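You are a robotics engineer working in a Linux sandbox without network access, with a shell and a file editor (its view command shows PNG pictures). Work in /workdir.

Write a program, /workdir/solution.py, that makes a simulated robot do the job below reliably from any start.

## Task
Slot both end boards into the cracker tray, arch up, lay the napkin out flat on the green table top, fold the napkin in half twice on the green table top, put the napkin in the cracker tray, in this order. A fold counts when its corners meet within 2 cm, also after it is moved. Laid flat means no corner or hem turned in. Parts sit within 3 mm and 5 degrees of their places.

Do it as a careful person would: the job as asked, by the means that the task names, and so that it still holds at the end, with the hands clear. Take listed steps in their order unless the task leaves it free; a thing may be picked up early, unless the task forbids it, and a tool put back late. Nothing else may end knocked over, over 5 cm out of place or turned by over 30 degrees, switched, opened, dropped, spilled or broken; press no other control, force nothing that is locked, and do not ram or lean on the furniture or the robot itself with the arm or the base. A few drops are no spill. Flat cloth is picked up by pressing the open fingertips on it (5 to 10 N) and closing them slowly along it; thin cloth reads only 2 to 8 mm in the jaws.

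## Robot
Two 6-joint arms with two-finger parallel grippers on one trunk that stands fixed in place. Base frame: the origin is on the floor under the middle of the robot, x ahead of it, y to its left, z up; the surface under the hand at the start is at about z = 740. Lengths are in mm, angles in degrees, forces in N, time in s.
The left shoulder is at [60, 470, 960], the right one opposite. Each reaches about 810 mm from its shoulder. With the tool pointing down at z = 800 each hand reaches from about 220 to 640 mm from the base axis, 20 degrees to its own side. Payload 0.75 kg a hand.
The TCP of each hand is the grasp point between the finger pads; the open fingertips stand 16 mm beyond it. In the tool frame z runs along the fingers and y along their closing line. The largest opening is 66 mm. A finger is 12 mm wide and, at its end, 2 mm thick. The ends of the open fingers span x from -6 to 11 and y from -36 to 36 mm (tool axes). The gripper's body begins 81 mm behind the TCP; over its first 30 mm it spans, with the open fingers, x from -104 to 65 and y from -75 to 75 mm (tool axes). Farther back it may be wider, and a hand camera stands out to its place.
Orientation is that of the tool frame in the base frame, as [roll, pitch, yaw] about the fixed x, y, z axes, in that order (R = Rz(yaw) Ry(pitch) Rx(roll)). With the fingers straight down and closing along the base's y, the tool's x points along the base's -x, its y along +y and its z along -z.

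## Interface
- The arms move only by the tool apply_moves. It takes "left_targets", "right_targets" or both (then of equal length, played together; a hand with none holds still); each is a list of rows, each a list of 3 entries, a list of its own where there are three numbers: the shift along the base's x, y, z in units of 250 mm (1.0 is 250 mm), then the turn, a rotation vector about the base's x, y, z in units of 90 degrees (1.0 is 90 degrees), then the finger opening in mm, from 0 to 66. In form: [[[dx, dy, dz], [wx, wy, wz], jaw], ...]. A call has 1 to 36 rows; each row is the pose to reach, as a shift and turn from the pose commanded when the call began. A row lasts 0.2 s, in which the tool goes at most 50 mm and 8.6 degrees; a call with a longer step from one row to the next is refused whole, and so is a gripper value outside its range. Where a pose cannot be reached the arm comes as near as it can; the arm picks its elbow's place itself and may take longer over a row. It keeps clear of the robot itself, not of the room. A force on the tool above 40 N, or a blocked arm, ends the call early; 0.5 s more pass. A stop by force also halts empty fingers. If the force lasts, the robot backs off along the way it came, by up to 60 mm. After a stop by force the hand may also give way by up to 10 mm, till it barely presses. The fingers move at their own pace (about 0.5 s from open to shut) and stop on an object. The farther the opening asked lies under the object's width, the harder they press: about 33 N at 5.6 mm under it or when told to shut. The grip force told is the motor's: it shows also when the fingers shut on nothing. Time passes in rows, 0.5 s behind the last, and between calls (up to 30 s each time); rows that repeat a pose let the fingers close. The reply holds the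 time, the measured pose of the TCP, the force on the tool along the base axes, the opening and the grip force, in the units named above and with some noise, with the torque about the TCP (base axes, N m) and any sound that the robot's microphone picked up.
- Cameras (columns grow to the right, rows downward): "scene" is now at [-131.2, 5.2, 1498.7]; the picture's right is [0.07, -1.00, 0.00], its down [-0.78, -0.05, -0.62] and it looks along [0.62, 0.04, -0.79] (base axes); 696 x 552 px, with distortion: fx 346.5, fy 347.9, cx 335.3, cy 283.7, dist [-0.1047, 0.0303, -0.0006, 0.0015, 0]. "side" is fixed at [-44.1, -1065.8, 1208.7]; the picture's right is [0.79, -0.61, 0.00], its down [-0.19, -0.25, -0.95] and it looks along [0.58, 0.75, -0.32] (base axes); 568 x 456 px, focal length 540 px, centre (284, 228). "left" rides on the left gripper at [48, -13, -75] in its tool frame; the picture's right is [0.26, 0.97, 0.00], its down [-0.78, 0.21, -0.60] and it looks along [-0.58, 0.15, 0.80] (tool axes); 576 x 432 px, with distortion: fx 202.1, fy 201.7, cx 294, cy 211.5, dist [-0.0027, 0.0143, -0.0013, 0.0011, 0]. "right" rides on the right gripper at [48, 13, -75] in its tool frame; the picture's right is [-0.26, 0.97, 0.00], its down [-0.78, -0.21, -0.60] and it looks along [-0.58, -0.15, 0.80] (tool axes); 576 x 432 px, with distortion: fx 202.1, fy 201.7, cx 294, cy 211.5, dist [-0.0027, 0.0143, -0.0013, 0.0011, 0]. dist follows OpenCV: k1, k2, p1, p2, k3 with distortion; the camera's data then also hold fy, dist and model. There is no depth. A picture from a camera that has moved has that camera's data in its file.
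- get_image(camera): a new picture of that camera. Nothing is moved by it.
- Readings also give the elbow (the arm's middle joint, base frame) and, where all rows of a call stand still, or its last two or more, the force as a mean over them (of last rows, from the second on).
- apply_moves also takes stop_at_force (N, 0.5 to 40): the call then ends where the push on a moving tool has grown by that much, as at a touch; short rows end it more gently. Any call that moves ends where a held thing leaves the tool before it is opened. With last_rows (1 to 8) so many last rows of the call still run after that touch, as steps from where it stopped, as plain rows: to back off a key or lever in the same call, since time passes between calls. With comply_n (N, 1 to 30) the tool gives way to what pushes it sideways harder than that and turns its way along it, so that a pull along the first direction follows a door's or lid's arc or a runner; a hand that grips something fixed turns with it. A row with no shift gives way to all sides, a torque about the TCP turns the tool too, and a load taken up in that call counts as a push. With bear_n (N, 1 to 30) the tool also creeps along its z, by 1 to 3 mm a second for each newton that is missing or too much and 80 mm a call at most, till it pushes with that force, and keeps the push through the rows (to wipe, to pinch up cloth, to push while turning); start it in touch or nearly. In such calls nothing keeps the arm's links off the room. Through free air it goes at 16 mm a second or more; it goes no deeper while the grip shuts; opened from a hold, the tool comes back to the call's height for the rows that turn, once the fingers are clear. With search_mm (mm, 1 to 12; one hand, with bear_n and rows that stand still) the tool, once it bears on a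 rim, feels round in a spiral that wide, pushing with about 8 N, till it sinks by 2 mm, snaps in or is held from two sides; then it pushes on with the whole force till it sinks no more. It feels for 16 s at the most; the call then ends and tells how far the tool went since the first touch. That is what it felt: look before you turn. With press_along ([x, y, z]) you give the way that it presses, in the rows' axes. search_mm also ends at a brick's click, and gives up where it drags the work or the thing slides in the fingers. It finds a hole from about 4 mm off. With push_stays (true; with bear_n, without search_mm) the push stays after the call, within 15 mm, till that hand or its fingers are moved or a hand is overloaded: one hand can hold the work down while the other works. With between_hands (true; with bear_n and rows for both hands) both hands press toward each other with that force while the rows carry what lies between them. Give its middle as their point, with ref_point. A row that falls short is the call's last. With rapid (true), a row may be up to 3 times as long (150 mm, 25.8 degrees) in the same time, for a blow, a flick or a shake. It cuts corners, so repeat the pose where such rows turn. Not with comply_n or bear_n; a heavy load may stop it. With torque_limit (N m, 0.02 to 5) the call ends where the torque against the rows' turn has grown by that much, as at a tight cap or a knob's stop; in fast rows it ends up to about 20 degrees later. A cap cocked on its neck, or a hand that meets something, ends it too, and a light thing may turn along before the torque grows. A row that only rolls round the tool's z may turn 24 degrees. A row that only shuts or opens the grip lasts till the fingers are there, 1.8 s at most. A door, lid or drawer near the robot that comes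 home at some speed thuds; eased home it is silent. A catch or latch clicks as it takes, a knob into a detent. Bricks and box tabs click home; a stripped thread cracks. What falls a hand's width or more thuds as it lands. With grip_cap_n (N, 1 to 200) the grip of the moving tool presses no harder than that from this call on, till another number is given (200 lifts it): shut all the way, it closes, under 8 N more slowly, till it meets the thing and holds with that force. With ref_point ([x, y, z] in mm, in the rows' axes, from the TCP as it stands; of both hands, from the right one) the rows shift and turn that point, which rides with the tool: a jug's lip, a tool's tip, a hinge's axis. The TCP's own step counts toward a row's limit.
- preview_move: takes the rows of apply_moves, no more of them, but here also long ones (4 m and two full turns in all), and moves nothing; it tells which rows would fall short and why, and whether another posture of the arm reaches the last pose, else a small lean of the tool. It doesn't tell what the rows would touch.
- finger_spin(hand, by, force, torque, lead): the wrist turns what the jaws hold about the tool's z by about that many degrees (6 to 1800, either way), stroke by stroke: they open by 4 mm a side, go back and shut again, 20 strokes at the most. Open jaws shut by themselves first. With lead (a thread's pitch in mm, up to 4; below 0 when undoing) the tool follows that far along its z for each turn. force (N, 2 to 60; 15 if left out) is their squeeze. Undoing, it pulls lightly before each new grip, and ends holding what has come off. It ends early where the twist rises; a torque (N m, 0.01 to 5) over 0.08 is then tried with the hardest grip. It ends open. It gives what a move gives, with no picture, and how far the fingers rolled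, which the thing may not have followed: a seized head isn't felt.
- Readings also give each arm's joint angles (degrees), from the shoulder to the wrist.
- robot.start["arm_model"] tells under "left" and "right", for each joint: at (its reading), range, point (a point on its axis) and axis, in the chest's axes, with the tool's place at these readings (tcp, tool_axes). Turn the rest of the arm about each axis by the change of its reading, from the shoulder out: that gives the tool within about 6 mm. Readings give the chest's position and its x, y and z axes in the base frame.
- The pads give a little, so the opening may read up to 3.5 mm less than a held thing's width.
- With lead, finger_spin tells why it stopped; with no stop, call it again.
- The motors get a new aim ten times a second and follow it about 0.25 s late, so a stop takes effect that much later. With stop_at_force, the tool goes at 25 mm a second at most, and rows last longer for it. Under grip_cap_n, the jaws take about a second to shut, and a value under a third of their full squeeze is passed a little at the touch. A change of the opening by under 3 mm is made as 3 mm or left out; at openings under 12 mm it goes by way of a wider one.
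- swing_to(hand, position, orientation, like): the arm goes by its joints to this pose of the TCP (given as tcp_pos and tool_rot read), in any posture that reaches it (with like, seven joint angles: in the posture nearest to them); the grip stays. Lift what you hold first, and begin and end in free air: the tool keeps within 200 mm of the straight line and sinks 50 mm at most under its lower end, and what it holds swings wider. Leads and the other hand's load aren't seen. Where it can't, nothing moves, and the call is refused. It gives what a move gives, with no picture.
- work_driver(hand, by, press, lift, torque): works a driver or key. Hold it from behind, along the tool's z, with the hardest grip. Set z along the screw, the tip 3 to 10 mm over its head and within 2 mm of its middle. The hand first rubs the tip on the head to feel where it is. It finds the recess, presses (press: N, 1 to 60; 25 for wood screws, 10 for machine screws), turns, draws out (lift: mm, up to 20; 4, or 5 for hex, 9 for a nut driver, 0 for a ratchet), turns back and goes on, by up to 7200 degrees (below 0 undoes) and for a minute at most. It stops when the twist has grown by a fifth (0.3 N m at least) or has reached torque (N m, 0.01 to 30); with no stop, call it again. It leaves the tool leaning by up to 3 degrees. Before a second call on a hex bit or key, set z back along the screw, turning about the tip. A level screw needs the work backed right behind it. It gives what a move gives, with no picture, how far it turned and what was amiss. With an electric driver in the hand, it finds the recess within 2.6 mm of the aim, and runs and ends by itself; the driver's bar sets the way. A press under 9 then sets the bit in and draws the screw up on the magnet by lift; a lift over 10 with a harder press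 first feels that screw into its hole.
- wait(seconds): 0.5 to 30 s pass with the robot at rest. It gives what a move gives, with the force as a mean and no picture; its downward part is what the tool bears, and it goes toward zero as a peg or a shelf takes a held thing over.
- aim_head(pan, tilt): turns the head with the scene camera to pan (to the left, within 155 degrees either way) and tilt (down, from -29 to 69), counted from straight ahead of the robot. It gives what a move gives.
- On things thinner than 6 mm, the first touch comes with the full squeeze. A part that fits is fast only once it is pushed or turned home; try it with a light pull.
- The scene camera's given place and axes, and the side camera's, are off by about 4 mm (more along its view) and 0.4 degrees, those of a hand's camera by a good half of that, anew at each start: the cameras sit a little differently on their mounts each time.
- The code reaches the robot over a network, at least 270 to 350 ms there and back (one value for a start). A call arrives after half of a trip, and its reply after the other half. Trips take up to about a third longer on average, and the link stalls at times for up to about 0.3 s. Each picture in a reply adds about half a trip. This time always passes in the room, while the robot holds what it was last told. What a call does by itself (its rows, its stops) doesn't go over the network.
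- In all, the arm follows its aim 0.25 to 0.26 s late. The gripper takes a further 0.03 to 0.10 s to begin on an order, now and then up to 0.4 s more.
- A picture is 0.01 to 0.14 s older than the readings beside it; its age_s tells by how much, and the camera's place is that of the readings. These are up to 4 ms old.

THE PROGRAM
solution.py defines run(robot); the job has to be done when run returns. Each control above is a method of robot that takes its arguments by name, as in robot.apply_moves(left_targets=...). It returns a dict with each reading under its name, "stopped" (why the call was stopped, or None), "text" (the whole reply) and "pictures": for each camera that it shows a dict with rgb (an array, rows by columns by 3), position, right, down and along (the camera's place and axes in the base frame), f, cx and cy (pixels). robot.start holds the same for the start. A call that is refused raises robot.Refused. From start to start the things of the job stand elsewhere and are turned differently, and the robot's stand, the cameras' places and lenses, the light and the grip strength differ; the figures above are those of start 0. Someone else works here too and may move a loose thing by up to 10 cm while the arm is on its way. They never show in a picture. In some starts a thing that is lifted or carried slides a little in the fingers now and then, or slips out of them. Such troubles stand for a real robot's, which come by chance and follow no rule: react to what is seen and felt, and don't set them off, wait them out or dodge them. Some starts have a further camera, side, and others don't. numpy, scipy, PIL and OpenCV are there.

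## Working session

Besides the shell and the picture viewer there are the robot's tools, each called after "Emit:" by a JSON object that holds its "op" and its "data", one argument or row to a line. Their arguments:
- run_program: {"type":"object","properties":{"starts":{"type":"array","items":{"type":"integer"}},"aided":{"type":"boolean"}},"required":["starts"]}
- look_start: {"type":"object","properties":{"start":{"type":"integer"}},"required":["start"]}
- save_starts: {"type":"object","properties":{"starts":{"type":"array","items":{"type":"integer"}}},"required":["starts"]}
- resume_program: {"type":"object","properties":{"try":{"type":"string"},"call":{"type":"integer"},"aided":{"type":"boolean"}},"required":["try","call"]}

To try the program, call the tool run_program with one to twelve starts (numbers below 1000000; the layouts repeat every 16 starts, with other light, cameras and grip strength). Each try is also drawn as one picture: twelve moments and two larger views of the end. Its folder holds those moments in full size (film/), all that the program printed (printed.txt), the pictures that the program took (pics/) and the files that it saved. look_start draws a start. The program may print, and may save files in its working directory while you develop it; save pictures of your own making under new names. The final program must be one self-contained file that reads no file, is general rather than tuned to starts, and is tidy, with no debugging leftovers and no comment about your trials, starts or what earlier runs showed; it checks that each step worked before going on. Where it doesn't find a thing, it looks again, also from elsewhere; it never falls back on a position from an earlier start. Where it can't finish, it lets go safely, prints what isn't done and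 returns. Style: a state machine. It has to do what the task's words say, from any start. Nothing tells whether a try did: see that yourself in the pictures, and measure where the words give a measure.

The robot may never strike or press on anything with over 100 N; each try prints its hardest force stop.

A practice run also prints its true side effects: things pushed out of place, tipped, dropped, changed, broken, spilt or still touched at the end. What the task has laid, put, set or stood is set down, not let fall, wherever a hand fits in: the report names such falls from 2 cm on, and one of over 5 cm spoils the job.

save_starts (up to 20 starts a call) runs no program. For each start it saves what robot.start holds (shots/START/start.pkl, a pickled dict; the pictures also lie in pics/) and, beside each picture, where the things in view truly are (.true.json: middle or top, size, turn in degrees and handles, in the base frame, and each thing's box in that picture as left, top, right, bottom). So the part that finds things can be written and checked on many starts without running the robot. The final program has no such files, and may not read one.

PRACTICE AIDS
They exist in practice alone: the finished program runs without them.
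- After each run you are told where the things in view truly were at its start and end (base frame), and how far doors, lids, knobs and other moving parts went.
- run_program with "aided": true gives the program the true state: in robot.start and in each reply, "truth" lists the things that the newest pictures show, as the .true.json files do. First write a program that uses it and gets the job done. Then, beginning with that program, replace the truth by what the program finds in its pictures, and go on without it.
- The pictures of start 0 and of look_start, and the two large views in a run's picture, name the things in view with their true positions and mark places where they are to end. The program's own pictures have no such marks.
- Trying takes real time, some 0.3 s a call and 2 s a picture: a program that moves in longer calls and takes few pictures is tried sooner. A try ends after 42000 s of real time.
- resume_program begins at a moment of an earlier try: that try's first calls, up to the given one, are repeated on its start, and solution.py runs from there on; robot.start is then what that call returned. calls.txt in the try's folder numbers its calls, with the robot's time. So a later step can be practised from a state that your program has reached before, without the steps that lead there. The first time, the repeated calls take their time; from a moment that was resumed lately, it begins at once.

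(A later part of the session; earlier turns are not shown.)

```bash
cd /workdir
cp solution_097.py solution.py; cd dev; python3 k1.py 098; python3 k3.py 098; for s in 1089 1105; do grep -v "bear\|=====" ../runs/098_start$s/dev.txt | grep -A22 -m1 "edges" | cut -c1-260; done
```

```text
10 1041.0@271 lay1  max 16->13 T(  7, -7, 1) I( -3,  2, 2) O(  4,  9, 2) tops 19 19 19 20 20 19 21 12 12 12
10 1009.1@503 lay1  max 44->35 T(  6, -8, 4) I( 27, 19,-2) O( 37, 22,-2) tops 35 36 38 36
11 1008.0@175 lay0  max 11->10 T(  2, -5, 1) I( -5, -6, 1) O(  5, -1, 1) tops 19 19 18 21 21 21 16 16
11 1013.1@333 lay5  max 13->11 T(  4, -4, 1) I( -3,  4, 2) O(  7,  9, 2) tops 19 20 18 18 18 20 15 15
12 1010.0@151 lay2  max 22->27 T( 11,-13,-3) I(  1,-19, 4) O( 11,-16,10) tops 18 18 19 18 21 20 15 15
12 1025.0@464 lay1  max 42->13 T( 10, -2, 0) I( 23, 20,-3) O( 34, 25,-3) tops 23 20 19 19 18 18 16 15 15 14 15
14 1073.0@283 lay1  max 14->13 T(  2, -3, 0) I( -9, -1, 2) O(  3,  7, 3) tops 18 19 19 19 20 20 19 10 10 11 10
16 1011.0@161 lay3  max 16->10 T(  0, -7, 1) I( -6, -6, 2) O(  6,  5, 3) tops 32 19 19 20 20 19 11 11
20 1015.0@151 lay7  max 21->27 T(  0,-20, 0) I( -4,  0, 2) O(-10,-19, 1) tops 20 20 20 20 20 17 18 18
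22 1013.2@563 lay5  max 26->12 T( 11,  2, 0) I(  3,  3, 5) O( 18, 19, 1) tops 23 23 23 24 24 23 17 17
28 1057.0@490 lay1  max 42->39 T( -3, -2, 6) I(-12, 39, 2) O(  7, 18, 5) tops 29 22 22 25 38 38 24 20
34 1013.0@161 lay5  max 34->30 T(  6, -4, 1) I( -5, -9, 3) O( 10, 21, 4) tops 22 21 22 22
35 1009.0@376 lay1  max 73->63 T( 32,  6, 0) I( 51, 24, 0) O( 45, 58, 1) tops 48 48 47 47
36 1073.1@520 lay1  max 36->19 T(  4, -9, 1) I( -4,-12, 9) O( 11, 20, 0) tops 21 19 21 21 21 19 19 12 12 12
11 1008.0 own I1 O2 skew-10 sm0 flatz  1  1  1  1 blunt  2  0  1  7 f1z  1  2  3  3 I-O (  2, -4) | T(  2, -5, 1) I( -5, -6, 1) O(  5, -1, 1)
13 1013.1 own I1 O2 skew -4 sm0 flatz  1  1  1  1 blunt  6  1  3  8 f1z  1  1  1  1 I-O (  4, -2) | T(  4, -4, 1) I( -3,  4, 2) O(  7,  9, 2)
14 1073.0 own I1 O2 skew  2 sm0 flatz  1  1  2  1 blunt  3  2  3  3 f1z  3  4  3  1 I-O (  3, -3) | T(  2, -3, 0) I( -9, -1, 2) O(  3,  7, 3)
16 1011.0 own I1 O2 skew -5 sm0 flatz  1  1  1  1 blunt  4  2  2  4 f1z  1  2  1  1 I-O (  5, -2) | T(  0, -7, 1) I( -6, -6, 2) O(  6,  5, 3)
16 1041.0 own I3 O2 skew -8 sm0 flatz  1  1  1  1 blunt  2  1  4  8 f1z  1  1  6  5 I-O (  5,  0) | T(  7, -7, 1) I( -3,  2, 2) O(  4,  9, 2)
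21 1015.0 own I1 O2 skew -4 sm0 flatz  2  1  2  1 blunt  6  1  3  3 f1z  1  1  2  1 I-O ( 20,-18) | T(  0,-20, 0) I( -4,  0, 2) O(-10,-19, 1)
22 1010.0 own I1 O2 skew -5 sm0 flatz  1  1  1  1 blunt  6  4  2  2 f1z 11 12  1  1 I-O (  2, -4) | T( 11,-13,-3) I(  1,-19, 4) O( 11,-16,10)
26 1013.2 own I1 O2 skew -6 sm0 flatz  1  1  1  1 blunt  3  3  4  4 f1z  2  1  1  1 I-O (  1, -1) | T( 11,  2, 0) I(  3,  3, 5) O( 18, 19, 1)
34 1013.0 own I1 O2 skew-11 sm0 flatz  1  1  1  1 blunt  3  1  1  8 f1z  1  1  1  1 I-O (  7, -2) | T(  6, -4, 1) I( -5, -9, 3) O( 10, 21, 4)
36 1073.1 own I0 O1 skew -5 sm0 flatz -3  1  1  0 blunt  5  5  3  4 f1z  1  1  3  4 I-O (  7, -1) | T(  4, -9, 1) I( -4,-12, 9) O( 11, 20, 0)
42 1057.0 own I0 O1 skew  6 sm2 flatz  1  6  1  2 blunt  5  5  4  4 f1z  1  7  1  1 I-O (  7, -2) | T( -3, -2, 6) I(-12, 39, 2) O(  7, 18, 5)
42 1025.0 own I1 O2 skew 10 sm2 flatz  1  1  1  2 blunt  9  3  3  1 f1z  4  3  1  1 I-O (  2, -1) | T( 10, -2, 0) I( 23, 20,-3) O( 34, 25,-3)
44 1009.1 own I3 O2 skew -3 sm1 flatz  1  5  1  0 blunt  6  3  4  3 f1z  3  6  1  1 I-O (  5, -6) | T(  6, -8, 4) I( 27, 19,-2) O( 37, 22,-2)
73 1009.0 own I2 O1 skew  2 sm1 flatz  4  1  1  0 blunt  5  4  2  4 f1z  1  1  1  1 I-O ( 24,  7) | T( 32,  6, 0) I( 51, 24, 0) O( 45, 58, 1)
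[98 t188 r199] edges [(5.6, [579, 60], [568, 327]), (6.6, [347, 226], [438, 79]), (7.2, [568, 327], [353, 305])]
[98 t188 r200] take l [379. 252.] yaw 122 lean 0 r [468.  98.] yaw -108 lean 40
[103 t203 r236] pinch l tip [383. 250. 743.] F [-2. -1. 12.] gap 3.4 fl 2.3 r tip [479. 105. 743.] F [-3. -4. 14.] gap 2.4 fl -0.6 (406,303,12) (342,249,18) (538,109,5) (572,325,1) top 54 open 0.39 d [ 84 168 219 235 241 243]
[104 t205 r246] follow l tip [385. 248. 762.] F [-0.  0. -4.] gap 3.2 fl 2.3 r tip [479. 107. 765.] F [ 8.  9. -4.] gap 2.0 fl -0.6 (410,296,6) (337,227,1) (534,98,1) (573,324,1) top 69 open 0.38 d [101 165 229 234 235 255]
[105 t209 r266] follow l tip [ 417.  171. 1114.] F [-7.  6. -6.] gap 3.2 fl 2.3 r tip [ 416.    7. 1109.] F [ 0. -1. -3.] gap 2.0 fl -0.6 (455,193,343) (407,182,265) (409,-18,293) (457,110,180) top 411 open 0.17 d [ 92 122 177 183 202 222]
[107 t214 r287]   stopped: stopped in row 11 (left hand): the force on the tool changed by as much as was asked; the commanded pose now lies on the row's line, as far along as the tool got
[107 t214 r287] stretched l tip [ 410.  206. 1113.] F [-5.  3. -4.] gap 3.2 fl 2.3 r tip [ 400.   20. 1112.] F [0. 3. 0.] gap 2.0 fl -0.6 span 186
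[108 t214 r289] lay end [320. 122.] line 90 travel [-1.  0.] run 360  l [355. 214.] yaw 89 lean 18 r [355.  30.] yaw -137 lean 18
[109 t218 r307] follow l tip [ 683.  207. 1041.] F [-10.   3.  -4.] gap 3.2 fl 2.3 r tip [ 687.   31. 1027.] F [-9. -7. -1.] gap 2.0 fl -0.6 (724,232,283) (676,211,194) (716,24,212) (730,140,121) top 335 open 0.16 d [103 115 148 186 192 220]
[110 t223 r331] follow l tip [394. 217. 759.] F [ 0. -1.  2.] gap 3.2 fl 2.3 r tip [393.  32. 761.] F [-3. -4.  1.] gap 2.0 fl -0.6 (443,237,2) (444,179,1) (391,5,17) (597,126,5) top 54 open 0.41 d [ 58 162 183 190 238 239]
[111 t225 r342] follow l tip [395. 213. 749.] F [ 4. -3.  0.] gap 3.2 fl 2.3 r tip [394.  32. 746.] F [ 5.  8. -0.] gap 2.0 fl -0.6 (446,226,8) (448,169,3) (414,5,2) (598,126,5) top 49 open 0.42 d [ 57 156 167 182 220 223]
[114 t231 r363] laid out (421,263,1) (423,185,1) (415,-19,2) (598,125,5) top 49 open 0.50 d [ 78 185 204 224 233 282]
[116 t236 r368] VIEW (421,263,1) (423,185,1) (415,-19,2) (598,125,5) top 49 open 0.50 d [ 78 185 204 224 233 282] stowed False near 300.0
[116 t236 r368]    cloth [[243, 87], [445, -94], [605, 125], [378, 296]] len [272. 271. 285. 248.] blunt [67. 47.  2. 17.] rag [66. 33. 40. 64.] area 0.49 skew -32 flaws 13.5
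[116 t236 r368] edges [(4.7, [603, 127], [396, 290]), (6.7, [398, -59], [603, 127]), (8.2, [333, 255], [325, 5])]
[116 t236 r369] take l [373. 240.] yaw -92 lean 5 r [356.  29.] yaw -92 lean 10
[121 t254 r409] pinch l tip [378. 235. 743.] F [-3.  2. 14.] gap 2.4 fl 2.5 r tip [361.  38. 740.] F [-1. -1. 13.] gap 6.0 fl -1.1 (408,255,3) (424,181,8) (410,-19,1) (598,123,5) top 50 open 0.45 d [ 76 183 201 231 236 274]
[122 t256 r417] follow l tip [381. 235. 762.] F [ 0. -1. -3.] gap 2.4 fl 2.5 r tip [365.  39. 761.] F [-1. -0. -2.] gap 1.9 fl -1.1 (414,243,11) (425,180,4) (407,-18,1) (597,122,5) top 57 open 0.46 d [ 64 182 199 219 236 261]
[123 t261 r434] follow l tip [ 417.  191. 1111.] F [-6.  4. -5.] gap 2.4 fl 2.5 r tip [ 418.   -7. 1110.] F [6. 9. 4.] gap 1.9 fl -1.1 (447,197,356) (409,119,223) (397,-47,282) (447,101,137) top 395 open 0.17 d [ 96 159 177 213 239 260]
[125 t268 r457]   stopped: stopped in row 20 (left hand): the force on the tool changed by as much as was asked; the commanded pose now lies on the row's line, as far along as the tool got
[125 t268 r457] stretched l tip [ 409.  272. 1112.] F [-3.  0. -4.] gap 2.4 fl 2.5 r tip [ 404.    6. 1112.] F [2. 7. 2.] gap 1.9 fl -1.1 span 265
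[126 t268 r459] lay end [240. 158.] line 90 travel [-1.  0.] run 385  l [275. 290.] yaw -89 lean 0 r [275.  26.] yaw -84 lean 0
[127 t272 r471] follow l tip [ 627.  283. 1039.] F [-0. -1.  2.] gap 2.4 fl 2.5 r tip [ 626.   29. 1031.] F [-9. -6. -2.] gap 1.9 fl -1.1 (660,295,303) (629,187,153) (621,-3,192) (632,195,74) top 324 open 0.15 d [ 79 187 194 231 251 320]
[112 t218 r236] edges [(5.1, [580, 56], [583, 312]), (5.9, [340, 247], [438, 76]), (6.1, [580, 56], [571, 326])]
[112 t218 r237] take l [382. 243.] yaw 120 lean 5 r [467.  94.] yaw -110 lean 40
[117 t237 r288] pinch l tip [393. 238. 743.] F [-2.  1. 13.] gap 3.0 fl 1.9 r tip [480. 102. 743.] F [-5. -7. 13.] gap 7.4 fl -0.6 (367,310,13) (369,256,19) (547,95,1) (580,324,1) top 45 open 0.42 d [ 54 214 222 231 241 281]
[118 t239 r297] follow l tip [395. 237. 763.] F [ 2. -2. -3.] gap 2.6 fl 1.9 r tip [479. 101. 757.] F [ 7.  8. -4.] gap 1.6 fl -0.6 (379,308,9) (363,252,34) (542,91,1) (580,324,1) top 54 open 0.41 d [ 63 202 231 236 243 272]
[119 t243 r318] follow l tip [ 417.  168. 1108.] F [-6.  5. -5.] gap 2.6 fl 1.9 r tip [ 419.    6. 1113.] F [5. 6. 1.] gap 1.6 fl -0.6 (446,231,357) (410,179,283) (395,-4,297) (465,127,140) top 400 open 0.17 d [ 97 162 184 216 241 248]
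[121 t249 r342]   stopped: stopped in row 16 (left hand): the force on the tool changed by as much as was asked; the commanded pose now lies on the row's line, as far along as the tool got
[121 t249 r342] stretched l tip [ 406.  225. 1110.] F [-5.  2. -5.] gap 2.6 fl 1.9 r tip [ 405.   18. 1116.] F [3. 5. 2.] gap 1.6 fl -0.6 span 207
[122 t249 r345] lay end [320.  98.] line 90 travel [-1.  0.] run 360  l [355. 200.] yaw 86 lean 12 r [355.  -4.] yaw -158 lean 6
[123 t254 r362] follow l tip [ 682.  197. 1039.] F [-7.  3. -3.] gap 2.4 fl 1.9 r tip [ 683.   -3. 1028.] F [-11.  -7.  -2.] gap 1.6 fl -0.6 (709,263,310) (678,201,210) (676,9,198) (715,180,87) top 332 open 0.16 d [122 130 192 208 238 280]
[124 t259 r384] follow l tip [394. 202. 762.] F [ 0. -1.  1.] gap 2.4 fl 1.9 r tip [392.  -2. 759.] F [2. 2. 2.] gap 1.6 fl -0.6 (430,256,1) (380,183,4) (382,-2,9) (617,139,1) top 53 open 0.44 d [ 89 185 221 241 263 274]
[125 t262 r396] follow l tip [395. 198. 746.] F [ 3. -3. -1.] gap 2.4 fl 1.9 r tip [394.  -3. 745.] F [-6. -6.  2.] gap 1.6 fl -0.6 (430,252,28) (376,184,4) (376,-7,1) (616,138,1) top 43 open 0.44 d [ 90 191 220 244 266 280]
[128 t267 r413] laid out (420,246,1) (332,187,1) (348,-43,1) (604,130,1) top 42 open 0.54 d [106 218 231 278 298 309]
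[130 t273 r418] VIEW (420,246,1) (332,187,1) (348,-43,1) (604,130,1) top 42 open 0.54 d [106 218 231 278 298 309] stowed False near 300.0
[130 t273 r418]    cloth [[228, 67], [417, -111], [614, 134], [371, 281]] len [259. 315. 284. 257.] blunt [97. 47.  7. 10.] rag [59. 26. 45. 79.] area 0.54 skew -3 flaws 12.3
[130 t273 r418] edges [(4.7, [607, 133], [386, 276]), (5.3, [427, -60], [607, 133]), (5.3, [607, 133], [345, 255])]
[130 t273 r418] take l [349. 193.] yaw -81 lean 15 r [389. -56.] yaw -81 lean 15
[135 t290 r465] pinch l tip [361. 189. 745.] F [-0.  2. 13.] gap 4.2 fl 2.7 r tip [391. -52. 742.] F [-5. -6. 13.] gap 2.8 fl 0.3 (411,247,13) (332,183,1) (370,-40,0) (594,125,1) top 40 open 0.48 d [102 220 226 268 278 290]
[136 t292 r471] follow l tip [361. 189. 763.] F [-1. -1. -4.] gap 2.2 fl 2.7 r tip [393. -51. 756.] F [ 3.  6. -3.] gap 2.8 fl 0.3 (403,264,1) (334,182,3) (373,-43,4) (595,124,1) top 60 open 0.51 d [107 228 238 267 278 308]
[137 t296 r485] follow l tip [ 420.  212. 1114.] F [-6.  3. -5.] gap 2.2 fl 2.7 r tip [ 419.  -34. 1113.] F [4. 5. 2.] gap 2.4 fl 0.3 (375,288,254) (423,232,298) (417,-18,359) (431,49,111) top 415 open 0.17 d [ 86 257 257 262 284 326]
[139 t301 r497] stretched l tip [ 418.  261. 1111.] F [ 6. -7.  4.] gap 2.2 fl 2.7 r tip [ 417.  -32. 1115.] F [ 3.  6. -0.] gap 2.4 fl 0.3 span 293
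[140 t301 r499] lay end [240. 158.] line 90 travel [-1.  0.] run 385  l [275. 303.] yaw -88 lean 0 r [275.  13.] yaw -88 lean 0
[141 t305 r509] follow l tip [ 623.  304. 1050.] F [ 5. -2.  2.] gap 2.2 fl 2.7 r tip [ 622.   18. 1040.] F [-8. -6. -2.] gap 2.4 fl 0.3 (588,374,175) (625,305,226) (625,39,292) (612,120,57) top 346 open 0.11 d [ 93 249 251 274 281 357]
[142 t310 r524] follow l tip [315. 303. 757.] F [ 2. -2.  2.] gap 2.2 fl 2.7 r tip [313.  11. 760.] F [-6. -7.  2.] gap 2.4 fl 0.3 (415,418,1) (330,282,4) (297,22,2) (559,116,1) top 55 open 0.65 d [160 262 278 283 335 413]
```

```bash
cd /workdir && cat src/e_reach.py; grep -n "class Table" -A95 src/d_survey.py
```

```text
# ---------------------------------------------------------------- the table at one look, and where the hands can go

PLATFORM_X, PLATFORM_TOP, NEAREST_TOUCH, LOW_THINGS = 176.0, 828.0, 230.0, 68.0
DOWN = [0.0, 0.0, -1.0]
WIDE_GAP, PINCH_GAP, STROKE_GAP = 66.0, 46.0, 12.0

# From the napkin's white checks to its yellow ones: how much yellower, and how much redder, they are than the table.
GINGHAM_COLOURS = ((-0.1, 0.0, 0.1, 0.3, 0.5, 0.9), (0.165, 0.215, 0.255, 0.305, 0.345, 0.385))


def tip_pose(point, yaw, lean=0.0, toward=None):
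    """Like tool_pose, for the point between the fingertips."""
    return tool_pose(point, yaw, lean, toward) @ pose([-PAD_X, 0, -TIP])


def touch_pose(point, yaw, lean, toward, gap):
    """Like tool_pose, for the lowest part of the fingertips."""
    T = tool_pose((0, 0, 0), yaw, lean, toward)
    return shifted(T, point - touch_of(T, gap))


def touch_of(T, gap=0.0):
    ends = apply(T, box([-1.0, 9.4], [-gap / 2, gap / 2], [TIP]))
    return ends[ends[:, 2] < ends[:, 2].min() + 0.3].mean(axis=0)


def tip_of(T):
    return apply(T, [PAD_X, 0, TIP])


def tilt_of(T):
    """By how many degrees the fingertip on the tool's +y side stands higher than the other."""
    return math.degrees(math.asin(T[2, 1]))


def about_tips(T, swing):
    """The pose turned about its fingertips by a rotation vector."""
    return pose(tip_of(T) + turn(swing) @ (T[:3, 3] - tip_of(T)), turn(swing) @ T[:3, :3])


def tipped(T, angle):
    """The pose with its tilt grown by this angle."""
    return about_tips(T, unit(np.cross(T[:3, 1], UP)) * angle)


def hand_points(gap):
    """Points on the outside of the hand behind the fingertips, in the tool's axes."""
    half, carriers = gap / 2, min(gap / 2 + 56, 75)
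    return np.vstack([box([-8, 16], [-half - 11, half + 11], [-5]), box([-17, 23], [-half - 24, half + 24], [-30]),
                      box([-25, 31], [-carriers, 0, carriers], [-48]), box([70], [-25, 0, 25], [-72, -110]),
                      box([-35, -20, 15, 32, 47, 62], [-76, -38, 0, 38, 76], [-78]), box([-35, 62], [-76, 0, 76], [-110]),
                      box([-88, -70, -52], [-35, 0, 35], [-92]), box([-106], [-35, 0, 35], [-92, -130, -170, -215])])


def depth_in(mask):
    """For each cell, how many cells it lies inside the mask; below 0 outside."""
    return ndimage.distance_transform_edt(mask) - ndimage.distance_transform_edt(~mask)


def cloth_mask(shot, chart, z, allowed, least_wood=0.0):
    """The chart's cells that the gingham covers: its yellow checks and what is not green, wood or paper round them.

    Sunlit white checks have the colour of wood, so a patch of that colour may be asked to have a least radius.
    """
    pixels = chart.pixels(shot, z)
    red, yellow, light = (shot.sample(image, pixels) for image in (shot.red, shot.yellow, shot.light))
    wood = cv2.GaussianBlur((red - np.interp(yellow, *GINGHAM_COLOURS)).astype(np.float32), (0, 0), 3 / chart.cell) > 0.045
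    wood &= grown(grown(grown(wood & (yellow < 0.33), 2), -2 - least_wood / chart.cell), 1.5 * least_wood / chart.cell)
    paper = (yellow < -0.07) & (light > 0.8)
    paper = ndimage.binary_dilation(grown(paper & (yellow < -0.1), -9 / chart.cell), iterations=25, mask=paper)
    other = (red > 0.095) & (red < 0.46) & ~wood & ~grown(paper, 1) & (light * np.exp(red) > 0.8) & shot.clear(pixels) & allowed
    checks = other & (yellow > 0.3)
    pale = other & (red < 0.24) & (light > 0.7)
    near = 18 / chart.cell
    other = grown(grown(other, 2), -2)
    parts = patches(grown(checks & grown(pale, near), 1.9 * near) & grown(other, -2))
    if not parts:
        return None
    core = max(parts, key=lambda part: np.sum(part & checks))
    if np.sum(core & checks) * chart.cell ** 2 < 250:
        return None
    return ndimage.binary_fill_holes(grown(core, 3) & other)


class Table:
    """The table top in a picture of the scene camera: the napkin, the free space and the height of all else.

    The top is seen from x = near on; its edge may lie nearer, hidden by the robot's platform.
    """

    def __init__(self, shot, tray):
        self.chart = chart = Chart((60, 960), (-760, 760), 2.0)
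        green, top = table_region(shot, chart)
        pixels = chart.pixels(shot, TABLE_Z)
        light, self.yellow = shot.sample(shot.light, pixels), shot.sample(shot.yellow, pixels)
        self.red = shot.sample(shot.rgb[..., 0], pixels) / shot.table_rgb[0]
        lit = (green & (light > 0.8)).sum(axis=1)
        self.near = chart.x[np.argmax(lit > 0.45 * np.maximum(green.sum(axis=1), 200)), 0]
        hidden = shot.on_level(shot.pixels([[PLATFORM_X, 0, PLATFORM_TOP]]))[0, 0]
        self.edge = self.near + 8 if self.near > hidden + 18 else hidden - 12
        top &= chart.x >= self.near
        rim = apply(tray, box([-127, 127], [-130, 130], [0, 45]))
        beside = ~chart.polygon(np.vstack([rim, shot.on_level(shot.pixels(rim))]))
        self.cloth = cloth_mask(shot, chart, TABLE_Z + 1, grown(top, 12) & beside, 16.0)
        self.stowed = cloth_mask(shot, chart, TABLE_Z + 14, chart.polygon(apply(tray, box([-104, 104], [-104, 104], [0]))))
        over = cloth_mask(shot, chart, TABLE_Z + WALL_TOP, chart.polygon(apply(tray, box([-170, 170], [-170, 170], [0]))))
        ring = chart.polygon(rim) & ~grown(chart.polygon(rim), -3)
        self.draped = over is not None and np.sum(over & ring) > 40
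        free = green | ~shot.clear(pixels) | (False if self.cloth is None else grown(self.cloth, 4))
        free = grown(grown(free, 4), -4) & beside & top
        front = (chart.x < self.near + 8) & (chart.y < chart.y[top].max() - 10)
        self.berth = chart.cell * depth_in(free | front & beside)
        depth = chart.cell * ndimage.distance_transform_edt(~(free | front))
        paper = grown(grown(~free & (self.yellow < -0.09) & (light > 0.85), -3), 24)
        height = np.where(paper | ~top, np.minimum(3.3 * depth, 280), np.minimum(8 * depth, LOW_THINGS))
        height[~beside] = WALL_TOP
        along, aside = np.abs(apply(inverse(tray), chart.place(np.moveaxis(np.indices(height.shape), 0, -1)))[..., :2]).transpose(2, 0, 1)
        arch = TRAY_FLOOR + np.interp(along, [50, BOARD_HALF], [BOARD_HEIGHT, 36])
        height = np.select([(along < BOARD_HALF) & (np.abs(aside - SLOT_Y) < 4), (along < 112) & (aside < 131), (along < 129) & (aside < 132)],
                           [arch, TRAY_FLOOR, WALL_TOP], height)
        height[chart.x < PLATFORM_X] = PLATFORM_TOP - TABLE_Z
        self.height = TABLE_Z + ndimage.maximum_filter(height, 7)

    def at(self, image, points):
        cells = np.clip(self.chart.cells(points).round().astype(int), 0, np.array(image.shape) - 1)
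        return image[cells[..., 0], cells[..., 1]]

    def admits(self, T, gap):
        """Whether a hand at this pose keeps clear of the table and of what stands on it."""
        points = apply(T, hand_points(gap))
        return np.all(points[:, 2] > self.at(self.height, points) + 4)

    def crowding(self, points, margin, front):
        """By how many mm each set of points comes too near to other things, and reaches over this front line."""
        return (np.maximum(margin - self.at(self.berth, points).min(axis=-1), 0),
                np.maximum(front - points[..., 0].min(axis=-1), 0))

    def bears(self, arm, T, gap):
        """The arm's slack for setting the fingertips down in this pose; below 0 if it cannot."""
        if tip_of(T)[0] < max(NEAREST_TOUCH, self.near + 4):
            return -1.0
        slack = min(arm.slack(T), arm.slack(shifted(T, UP * 45))) - 3
        return slack if slack < 0 or self.admits(T, gap) else -1.0

    def stances(self, arm, point, along, gap=PINCH_GAP, level=0.0):
        """(cost, pose) for both open fingertips on the table about a point, closing along a bearing."""
        found = []
        for yaw, lean in itertools.product((along + 90, along - 90), range(-45, 46, 5)):
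            T = touch_pose(np.array([point[0], point[1], TABLE_Z + level]), yaw, lean, yaw, gap)
            slack = self.bears(arm, T, gap)
            if slack > 0:
                found.append(((lean / 25) ** 2 + effort(arm, T, slack), T))
        return found

    def holds(self, arm, point, yaw, last, twist):
        """(cost, pose) for the shut fingertips at a point in the air, as upright as may be, coming from the last pose."""
        found, outward = [], bearing(np.asarray(point) - SHOULDER[arm.name])
        roll, low = arm.joints(last)[5], point[2] < TABLE_Z + 25
        leans = [(0, 0, 0)] + [(0, lean, outward + side) for lean in range(8, 81, 8)
                               for side in (0, -35, 35, -70, 70, -120, 120, 180) if abs(side) < 60 or lean < 40]
        leans += [(off, lean, yaw + off + side) for lean in range(6, 49, 6) for side in (0, 180)
                  for off in ({0, -twist, twist, -twist / 2, twist / 2} if low else (0,))]
        for off, lean, toward in leans:
            T = tip_pose(point, yaw + off, lean, toward)
            slack = arm.slack(T)
            if slack > 4 and abs(arm.joints(T)[5] - roll) < 120 and self.admits(T, PINCH_GAP if low else STROKE_GAP):
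                found.append((lean / 30 + abs(off) / 40 + apart(T, last)[1] / 60 + max(14 - slack, 0) / 4
                              + 2 * (low and askew(T)), T))
        return found

    def carry(self, start, stations, twist=0.0):
        """Paths of poses from the start poses through stations (per arm: fingertip point and yaw), or None."""
        paths, last = {arm: [] for arm in start}, start
        for station in stations:
            found = best_together({arm: self.holds(arm, *station[arm], last[arm], twist) for arm in start}, 12)
            if found is None or any(arm.slack(blend(last[arm], T, part)) < 1
                                    for arm, T in found[1].items() for part in (0.25, 0.5, 0.75)):
                return None
            last = found[1]
            for arm, T in last.items():
                paths[arm].append(T)
        return paths

    def strokes(self, arm, points, spin=0.0):
        """(cost, path) for fingertips that slide over the table through these points while they turn by this angle."""
        found, outward = [], bearing(max(np.subtract(points, SHOULDER[arm.name]), key=np.linalg.norm))
        for off, lean, side in itertools.product((0, -40, 40, -80, 80), range(0, 55, 9), (0, -45, 45, 180)):
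            path, slack = [], 90.0 if lean or not side else -1.0
            for point, part in zip(points, np.linspace(-0.5, 0.5, len(points))):
                if slack > 0:
                    path.append(touch_pose(point, outward + 180 + off + part * spin, lean, outward + side, STROKE_GAP))
                    slack = min(slack, self.bears(arm, path[-1], STROKE_GAP))
            if slack > 0 and arm.follows(path):
                found.append(((lean / 25) ** 2 + (off / 90) ** 2 + max(11 - slack, 0) / 6, path))
        return found


def effort(arm, T, slack):
    """A cost for a pose near the end of the arm's reach or of its wrist's roll."""
    return max(11 - slack, 0) / 6 + (max(abs(arm.joints(T)[5]) - 100, 0) / 50) ** 2


def askew(T):
    return abs(tilt_of(T)) > 0.6


def hands_apart(poses, gap):
    if len(poses) < 2:
        return True
    wrists = [apply(T, box([0], [0], [-115, -145, -175, -WRIST_TO_TCP])) for T in poses]
    bodies = [apply(T, hand_points(gap)) for T in poses]
    return math.dist(wrists[0][-1], wrists[1][-1]) > 185 and all(spatial.distance.cdist(a, b).min() > least for a, b, least in (
        (*bodies, 34), (wrists[0], bodies[1], 63), (wrists[1], bodies[0], 63)))


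def best_together(options, gap):
    """The cheapest (cost, pose or path per arm) of each arm's options with which the hands keep apart, or None."""
    lists = [sorted(found, key=lambda option: option[0])[:24] for found in options.values()]
    for choice in sorted(itertools.product(*lists), key=lambda choice: sum(option[0] for option in choice)):
        if all(hands_apart(poses, gap) for poses in zip(*(np.reshape(option[1], (-1, 4, 4)) for option in choice))):
            return sum(option[0] for option in choice), {arm: option[1] for arm, option in zip(options, choice)}
    return None
```

```bash
cd /workdir && sed -n 376,471p src/h_plans.py; for s in 1073; do grep -v "bear\|=====" runs/098_start$s/dev.txt | awk '/twist/{f=1} f' | head -50 | cut -c1-230; done
```

```text
    grasps = filter(None, (fold_grasp(table, arms, middles[[k, k + 2]]) for k in (0, 1)))
    for _, poses in sorted(grasps, key=lambda grasp: grasp[0] + abs(wrap(Pair(grasp[1]).line - 90)) / 20):
        pair = Pair(poses, ease=0.0)
        plan = best_lay([(cost + handiness(lay), lay) for cost, lay in lays(
            table, pair.span + 30, HALF_HANG + 8, (80, 90, 100), [1], (200, 225), 1)], paths_of)
        if plan:
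            return (poses, *plan)
    return None


class Haul:
    """The way of the folded napkin, drawn by one corner, over the tray's left side and along a diagonal of its floor."""

    def __init__(self, tray, centre):
        self.frame = pose(tray[:3, 3], rot_z(wrap(yaw_of(tray), 90) - 90))
        over_board = abs(self.frame[:3, 0] @ tray[:3, 1]) > 0.7
        self.rim = TRAY_FLOOR + BOARD_HEIGHT if over_board else WALL_TOP
        self.side = 1 if apply(inverse(self.frame), centre)[1] < 15 else -1
        self.direction = unit((self.place(-125, -52, 0) - centre) * [1, 1, 0])
        self.end = self.place(81, 79, TRAY_FLOOR)

    def place(self, inward, aside, height):
        return apply(self.frame, [inward, self.side * aside, height])

    @property
    def tail(self):
        """Where the opposite corner comes to lie, and the way it points."""
        corner = self.place(-72, -62, TRAY_FLOOR)
        return corner, unit(corner - self.end)

    def path(self, arm, T):
        """Poses from this one on, or None. The hand stays above the rim until little of the napkin is left outside."""
        marks = [(-125, -52, self.rim + 42, 0, 0), (-60, -52, self.rim + 58, 8, 0), (0, -28, self.rim / 3 + 92, 30, 0),
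                 (48, 28, 76, 44, 4), (76, 66, 42, 47, 8), (81, 79, TRAY_FLOOR + 4, 45, 10)]
        ahead, about = yaw_of(self.frame), 180 * (T[:3, 0] @ self.direction < 0)
        poses = [tip_pose(self.place(inward, aside, height + arm.floor), ahead + about + self.side * yaw, lean, ahead + self.side * yaw)
                 for inward, aside, height, yaw, lean in marks]
        poses = [arm.nearest(P) for P in [shifted(blend(T, poses[0], 0.5), UP * 10)] + poses]
        return poses if min(map(arm.slack, poses)) > 0 and arm.follows([T] + poses) else None


def plan_tidy(table, arm, corner, outward, spread):
    """(pose, opening) for fingertips on the tray's floor about the tips of the napkin's corner, clear of the rim; or None."""
    found, wanted = [], min(spread + 36, WIDE_GAP)
    for less, back, turn in itertools.product((0, 8, 16), (0, 6, 12, 20), (0, -15, 15, -30, 30)):
        if found and min(option[0] for option in found) < less / 6 + back / 4 + abs(turn) / 15:
            continue
        stances = table.stances(arm, corner - outward * (GATHER_DEPTH + back), bearing(outward) + 90 + turn, wanted - less, TRAY_FLOOR)
        found += [(less / 6 + back / 4 + abs(turn) / 15 + cost / 4 + (T[:3, 0] @ outward < 0), T, wanted - less) for cost, T in stances]
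    return min(found, key=lambda option: option[0])[1:] if found else None


def plan_twist(table, arms, cloth, outward, tray):
    """(arm, first pose, last pose) for open fingertips that turn this corner of the folded napkin toward the tray; or None.

    They turn clockwise, which draws the top layer back from where the second fold has left it.
    """
    centre, places, found = cloth.corners.mean(axis=0), [], []
    for shift in itertools.product(range(-30, 31, 6), range(-30, 31, 6), [0]):
        direction = Haul(tray, centre + shift).direction
        corners = centre + shift + HALF_DIAGONAL * np.array([heading(bearing(direction) + 90 * k) for k in range(4)])
        gap = tray_distance(tray, corners[0]) - 50
        places.append((np.dot(table.crowding(corners, 8, table.near + 6), [0.2, 0.2]) + max(gap / 90, -gap / 8) ** 2
                       + (np.linalg.norm(shift) / 28) ** 2, np.array(shift), wrap(bearing(direction) - bearing(outward))))
    _, shift, angle = min(places, key=lambda place: place[0])
    angle = max(wrap(angle + 120) - 120, -LONGEST_TWIST)
    for arm, yaw, lean in itertools.product(arms, range(0, 360, 15), (0, 10, 20)):
        first, last = (touch_pose(centre + part * shift, yaw + part * angle, lean, None, WIDE_GAP) for part in (0, 1))
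        slack = min(table.bears(arm, blend(first, last, part), WIDE_GAP) for part in (0, 0.5, 1))
        if slack > 0 and abs(arm.joints(first)[5] - arm.joints(last)[5]) < abs(angle) + 30:
            found.append((effort(arm, first, slack) + effort(arm, last, slack) + lean / 10, arm, first, last))
    return min(found, key=lambda option: option[0])[1:] if found else None


def plan_ironing(table, arms, start, end, inward):
    """(arm, poses) for open fingertips that stand just inside a crease, one after the other along it; or None."""
    along, options = unit(end - start), []
    for arm in arms:
        stances = [table.stances(arm, point, bearing(along), WIDE_GAP)
                   for point in np.linspace(start + 42 * along, end - 38 * along, 3) + 11 * inward]
        for way in (inward, -inward):
            alike = [[(cost, T) for cost, T in found if T[:3, 0] @ way > 0] for found in stances]
            best = [min(found, key=lambda stance: stance[0]) for found in alike if found]
            if best:
                options.append((sum(cost - 10 for cost, _ in best), arm, [T for _, T in best]))
    return min(options, key=lambda option: option[0])[1:] if options else None


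def plan_straddle(table, pinning, arm, corner, outward, suits=lambda T: True):
    """Poses for an arm's open fingertips on either side of the napkin's corner and the other's on the opposite one; or None."""
    stances = table.stances(arm, corner - outward * BITE_DEPTH, bearing(outward) + 90, WIDE_GAP)
    pins = table.strokes(pinning, [corner - outward * (2 * HALF_DIAGONAL - PIN_INSET)])
    choice = best_together({pinning: [(cost, T) for cost, (T,) in pins],
                            arm: [(cost + 4 * (T[:3, 0] @ outward < 0), T) for cost, T in stances if suits(T)]}, WIDE_GAP)
    return choice and choice[1]
[283 t702 r1053] twist l [433. 107.] yaw 165 lean 0 l [433. 113.] yaw 45 lean 0
[290 t720 r1083] twisted (400,22,1) (397,33,3) (408,26,4) (402,25,1) top 19 open 0.26 d [ 4  7  9 10 12 13]
[292 t726 r1088] VIEW (400,22,1) (397,33,3) (408,26,4) (402,25,1) top 19 open 0.26 d [ 4  7  9 10 12 13] stowed False near 298.0
[292 t726 r1088]    cloth [[408, 23], [566, 100], [484, 254], [332, 173]] len [175. 174. 172. 168.] blunt [2. 2. 3. 1.] rag [1. 1. 5. 2.] area 0.26 skew -2 flaws 19.3
[292 t726 r1088] twist l [447. 138.] yaw 165 lean 0 l [447. 138.] yaw 45 lean 0
[299 t743 r1121] twisted (334,178,1) (344,182,3) (338,170,4) (336,176,1) top 19 open 0.26 d [ 3  7  9 10 11 13]
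[301 t749 r1125] VIEW (334,178,1) (344,182,3) (338,170,4) (336,176,1) top 19 open 0.26 d [ 3  7  9 10 11 13] stowed False near 298.0
[301 t749 r1125]    cloth [[430, 29], [578, 124], [498, 273], [339, 179]] len [176. 168. 185. 176.] blunt [5. 3. 9. 1.] rag [2. 5. 5. 4.] area 0.27 skew 8 flaws 19.1
[301 t749 r1125] twist l [461. 151.] yaw 120 lean 0 l [461. 151.] yaw 46 lean 0
[308 t764 r1155] twisted (405,268,1) (416,263,3) (404,261,4) (405,264,1) top 19 open 0.26 d [ 4  4  8 11 12 12]
[310 t771 r1159] VIEW (405,268,1) (416,263,3) (404,261,4) (405,264,1) top 19 open 0.26 d [ 4  4  8 11 12 12] stowed False near 298.0
[310 t771 r1159]    cloth [[353, 104], [517, 52], [585, 207], [412, 268]] len [172. 170. 184. 174.] blunt [2. 3. 4. 2.] rag [2. 5. 2. 4.] area 0.26 skew 14 flaws 19.2
[310 t771 r1159] twist l [467. 158.] yaw 75 lean 0 l [467. 152.] yaw 51 lean 0
[317 t786 r1188] twisted (441,274,1) (451,266,3) (442,268,3) (440,271,1) top 20 open 0.27 d [ 3  4  6  9 12 13]
[319 t792 r1193] VIEW (441,274,1) (451,266,3) (442,268,3) (440,271,1) top 20 open 0.27 d [ 3  4  6  9 12 13] stowed False near 298.0
[319 t792 r1193]    cloth [[341, 137], [479, 37], [592, 162], [449, 274]] len [171. 168. 182. 175.] blunt [2. 2. 3. 3.] rag [1. 5. 3. 2.] area 0.26 skew 14 flaws 19.2
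[319 t792 r1193] gather r [478.  73.] yaw -168 lean 36 askew l [452. 246.] yaw 97 lean 5
[321 t799 r1197] sight [446.5 272.2] spread 3 all 6 (441,274,1) (451,266,3) (442,268,3) (440,271,1) top 20 open 0.27 d [ 3  4  6  9 12 13]
[323 t806 r1202] VIEW (441,274,1) (451,266,3) (442,268,3) (440,271,1) top 20 open 0.27 d [ 3  4  6  9 12 13] stowed False near 298.0
[323 t806 r1202]    cloth [[341, 136], [480, 37], [592, 162], [449, 274]] len [171. 168. 182. 175.] blunt [3. 2. 3. 3.] rag [2. 5. 3. 2.] area 0.26 skew 14 flaws 19.2
[323 t806 r1202] iron l [449.  66.] yaw -126 lean 5 l [415.  97.] yaw -126 lean 0 l [378. 123.] yaw -126 lean 0
[342 t839 r1324] ironed (445,280,2) (453,272,3) (436,276,2) (443,277,1) top 19 open 0.27 d [ 4  7 10 11 11 17]
[344 t844 r1329] VIEW (445,280,2) (453,272,3) (436,276,2) (443,277,1) top 19 open 0.27 d [ 4  7 10 11 11 17] stowed False near 298.0
[344 t844 r1329]    cloth [[331, 153], [460, 39], [580, 160], [448, 284]] len [172. 171. 182. 176.] blunt [3. 4. 2. 7.] rag [3. 2. 4. 1.] area 0.26 skew 4 flaws 19.1
[344 t844 r1329] iron l [485.  73.] yaw 135 lean 10 l [517. 105.] yaw 135 lean 10 l [549. 137.] yaw 135 lean 10
[363 t878 r1447] ironed (456,279,1) (466,272,3) (457,273,3) (455,276,1) top 10 open 0.27 d [ 3  4  6  9 12 12]
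[365 t883 r1451] VIEW (456,279,1) (466,272,3) (457,273,3) (455,276,1) top 10 open 0.27 d [ 3  4  6  9 12 12] stowed False near 298.0
[365 t883 r1451]    cloth [[355, 142], [491, 39], [601, 171], [464, 280]] len [171. 172. 176. 176.] blunt [3. 2. 5. 4.] rag [2. 2. 2. 2.] area 0.26 skew 6 flaws 19.2
[365 t883 r1451] gather r [490.  79.] yaw -168 lean 36 askew l [467. 252.] yaw 96 lean 5
[367 t890 r1456] sight [461.2 277.8] spread 2 all 6 (456,279,1) (466,272,3) (457,273,3) (455,276,1) top 10 open 0.27 d [ 3  4  6  9 12 12]
[369 t898 r1461] VIEW (456,279,1) (466,272,3) (457,273,3) (455,276,1) top 10 open 0.27 d [ 3  4  6  9 12 12] stowed False near 298.0
[369 t898 r1461]    cloth [[355, 142], [491, 39], [602, 171], [464, 280]] len [170. 172. 176. 176.] blunt [3. 2. 5. 4.] rag [2. 2. 2. 2.] area 0.26 skew 6 flaws 19.2
[369 t898 r1461] twist l [478. 158.] yaw 60 lean 0 l [478. 152.] yaw 52 lean 0
[376 t912 r1488] twisted (467,278,1) (475,269,3) (468,272,3) (465,275,1) top 11 open 0.27 d [ 4  5  6  8 12 12]
[378 t919 r1493] VIEW (467,278,1) (475,269,3) (468,272,3) (465,275,1) top 11 open 0.27 d [ 4  5  6  8 12 12] stowed False near 298.0
[378 t919 r1493]    cloth [[352, 152], [476, 36], [600, 154], [474, 279]] len [170. 171. 178. 176.] blunt [2. 2. 5. 4.] rag [1. 2. 2. 1.] area 0.26 skew 5 flaws 19.2
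[378 t919 r1493] twist l [475. 155.] yaw 45 lean 0 l [475. 149.] yaw 44 lean 0
[385 t934 r1519] twisted (470,274,1) (479,265,3) (471,267,3) (469,271,1) top 10 open 0.27 d [ 3  5  7  8 12 13]
[387 t940 r1524] VIEW (470,274,1) (479,265,3) (471,267,3) (469,271,1) top 10 open 0.27 d [ 3  5  7  8 12 13] stowed False near 298.0
[387 t940 r1524]    cloth [[475, 31], [601, 147], [478, 275], [353, 151]] len [171. 177. 176. 171.] blunt [2. 5. 3. 2.] rag [2. 2. 2. 1.] area 0.26 skew -5 flaws 19.2
[388 t940 r1525] VIEW (470,274,1) (479,265,3) (471,267,3) (469,271,1) top 10 open 0.27 d [ 3  5  7  8 12 13] stowed False near 298.0
[388 t940 r1525]    cloth [[475, 31], [601, 148], [478, 275], [353, 151]] len [172. 177. 176. 171.] blunt [2. 5. 3. 2.] rag [2. 2. 2. 1.] area 0.26 skew -5 flaws 19.2
[388 t940 r1525] take l [468. 233.] yaw 120 lean 0
[393 t957 r1568] pinch l tip [476. 229. 742.] F [-3.  1. 13.] gap 2.0 fl 1.8 (472,267,2) (482,259,2) (461,248,2) (471,264,0) top 21 open 0.25 d [ 4 12 13 19 22 24]
[394 t958 r1572] follow l tip [478. 228. 761.] F [-0. -0. -3.] gap 2.0 fl 1.8 (478,271,1) (486,262,3) (463,246,22) (476,268,1) top 38 open 0.25 d [ 4 12 12 33 34 36]
[395 t963 r1588] follow l tip [406. 379. 749.] F [ 0. -0.  2.] gap 2.0 fl 1.8 (471,305,1) (389,313,1) (391,397,9) (469,302,0) top 46 open 0.24 d [  4  81  82  84 122 123]
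[397 t966 r1595] released (471,305,1) (389,313,1) (397,414,2) (469,302,0) top 44 open 0.25 d [  4  81  82 101 132 133]
[399 t970 r1598] VIEW (471,305,1) (389,313,1) (397,414,2) (469,302,0) top 44 open 0.25 d [  4  81  82 101 132 133] stowed False near 298.0
[399 t970 r1598]    cloth [[357, 271], [551, 140], [579, 294], [412, 438]] len [234. 157. 220. 176.] blunt [33. 10.  1. 22.] rag [45. 10. 21. 25.] area 0.27 skew -106 flaws 19.0
[399 t970 r1598] stroke l [524. 177.] yaw 137 lean 18 by [ -10. -136.]
```

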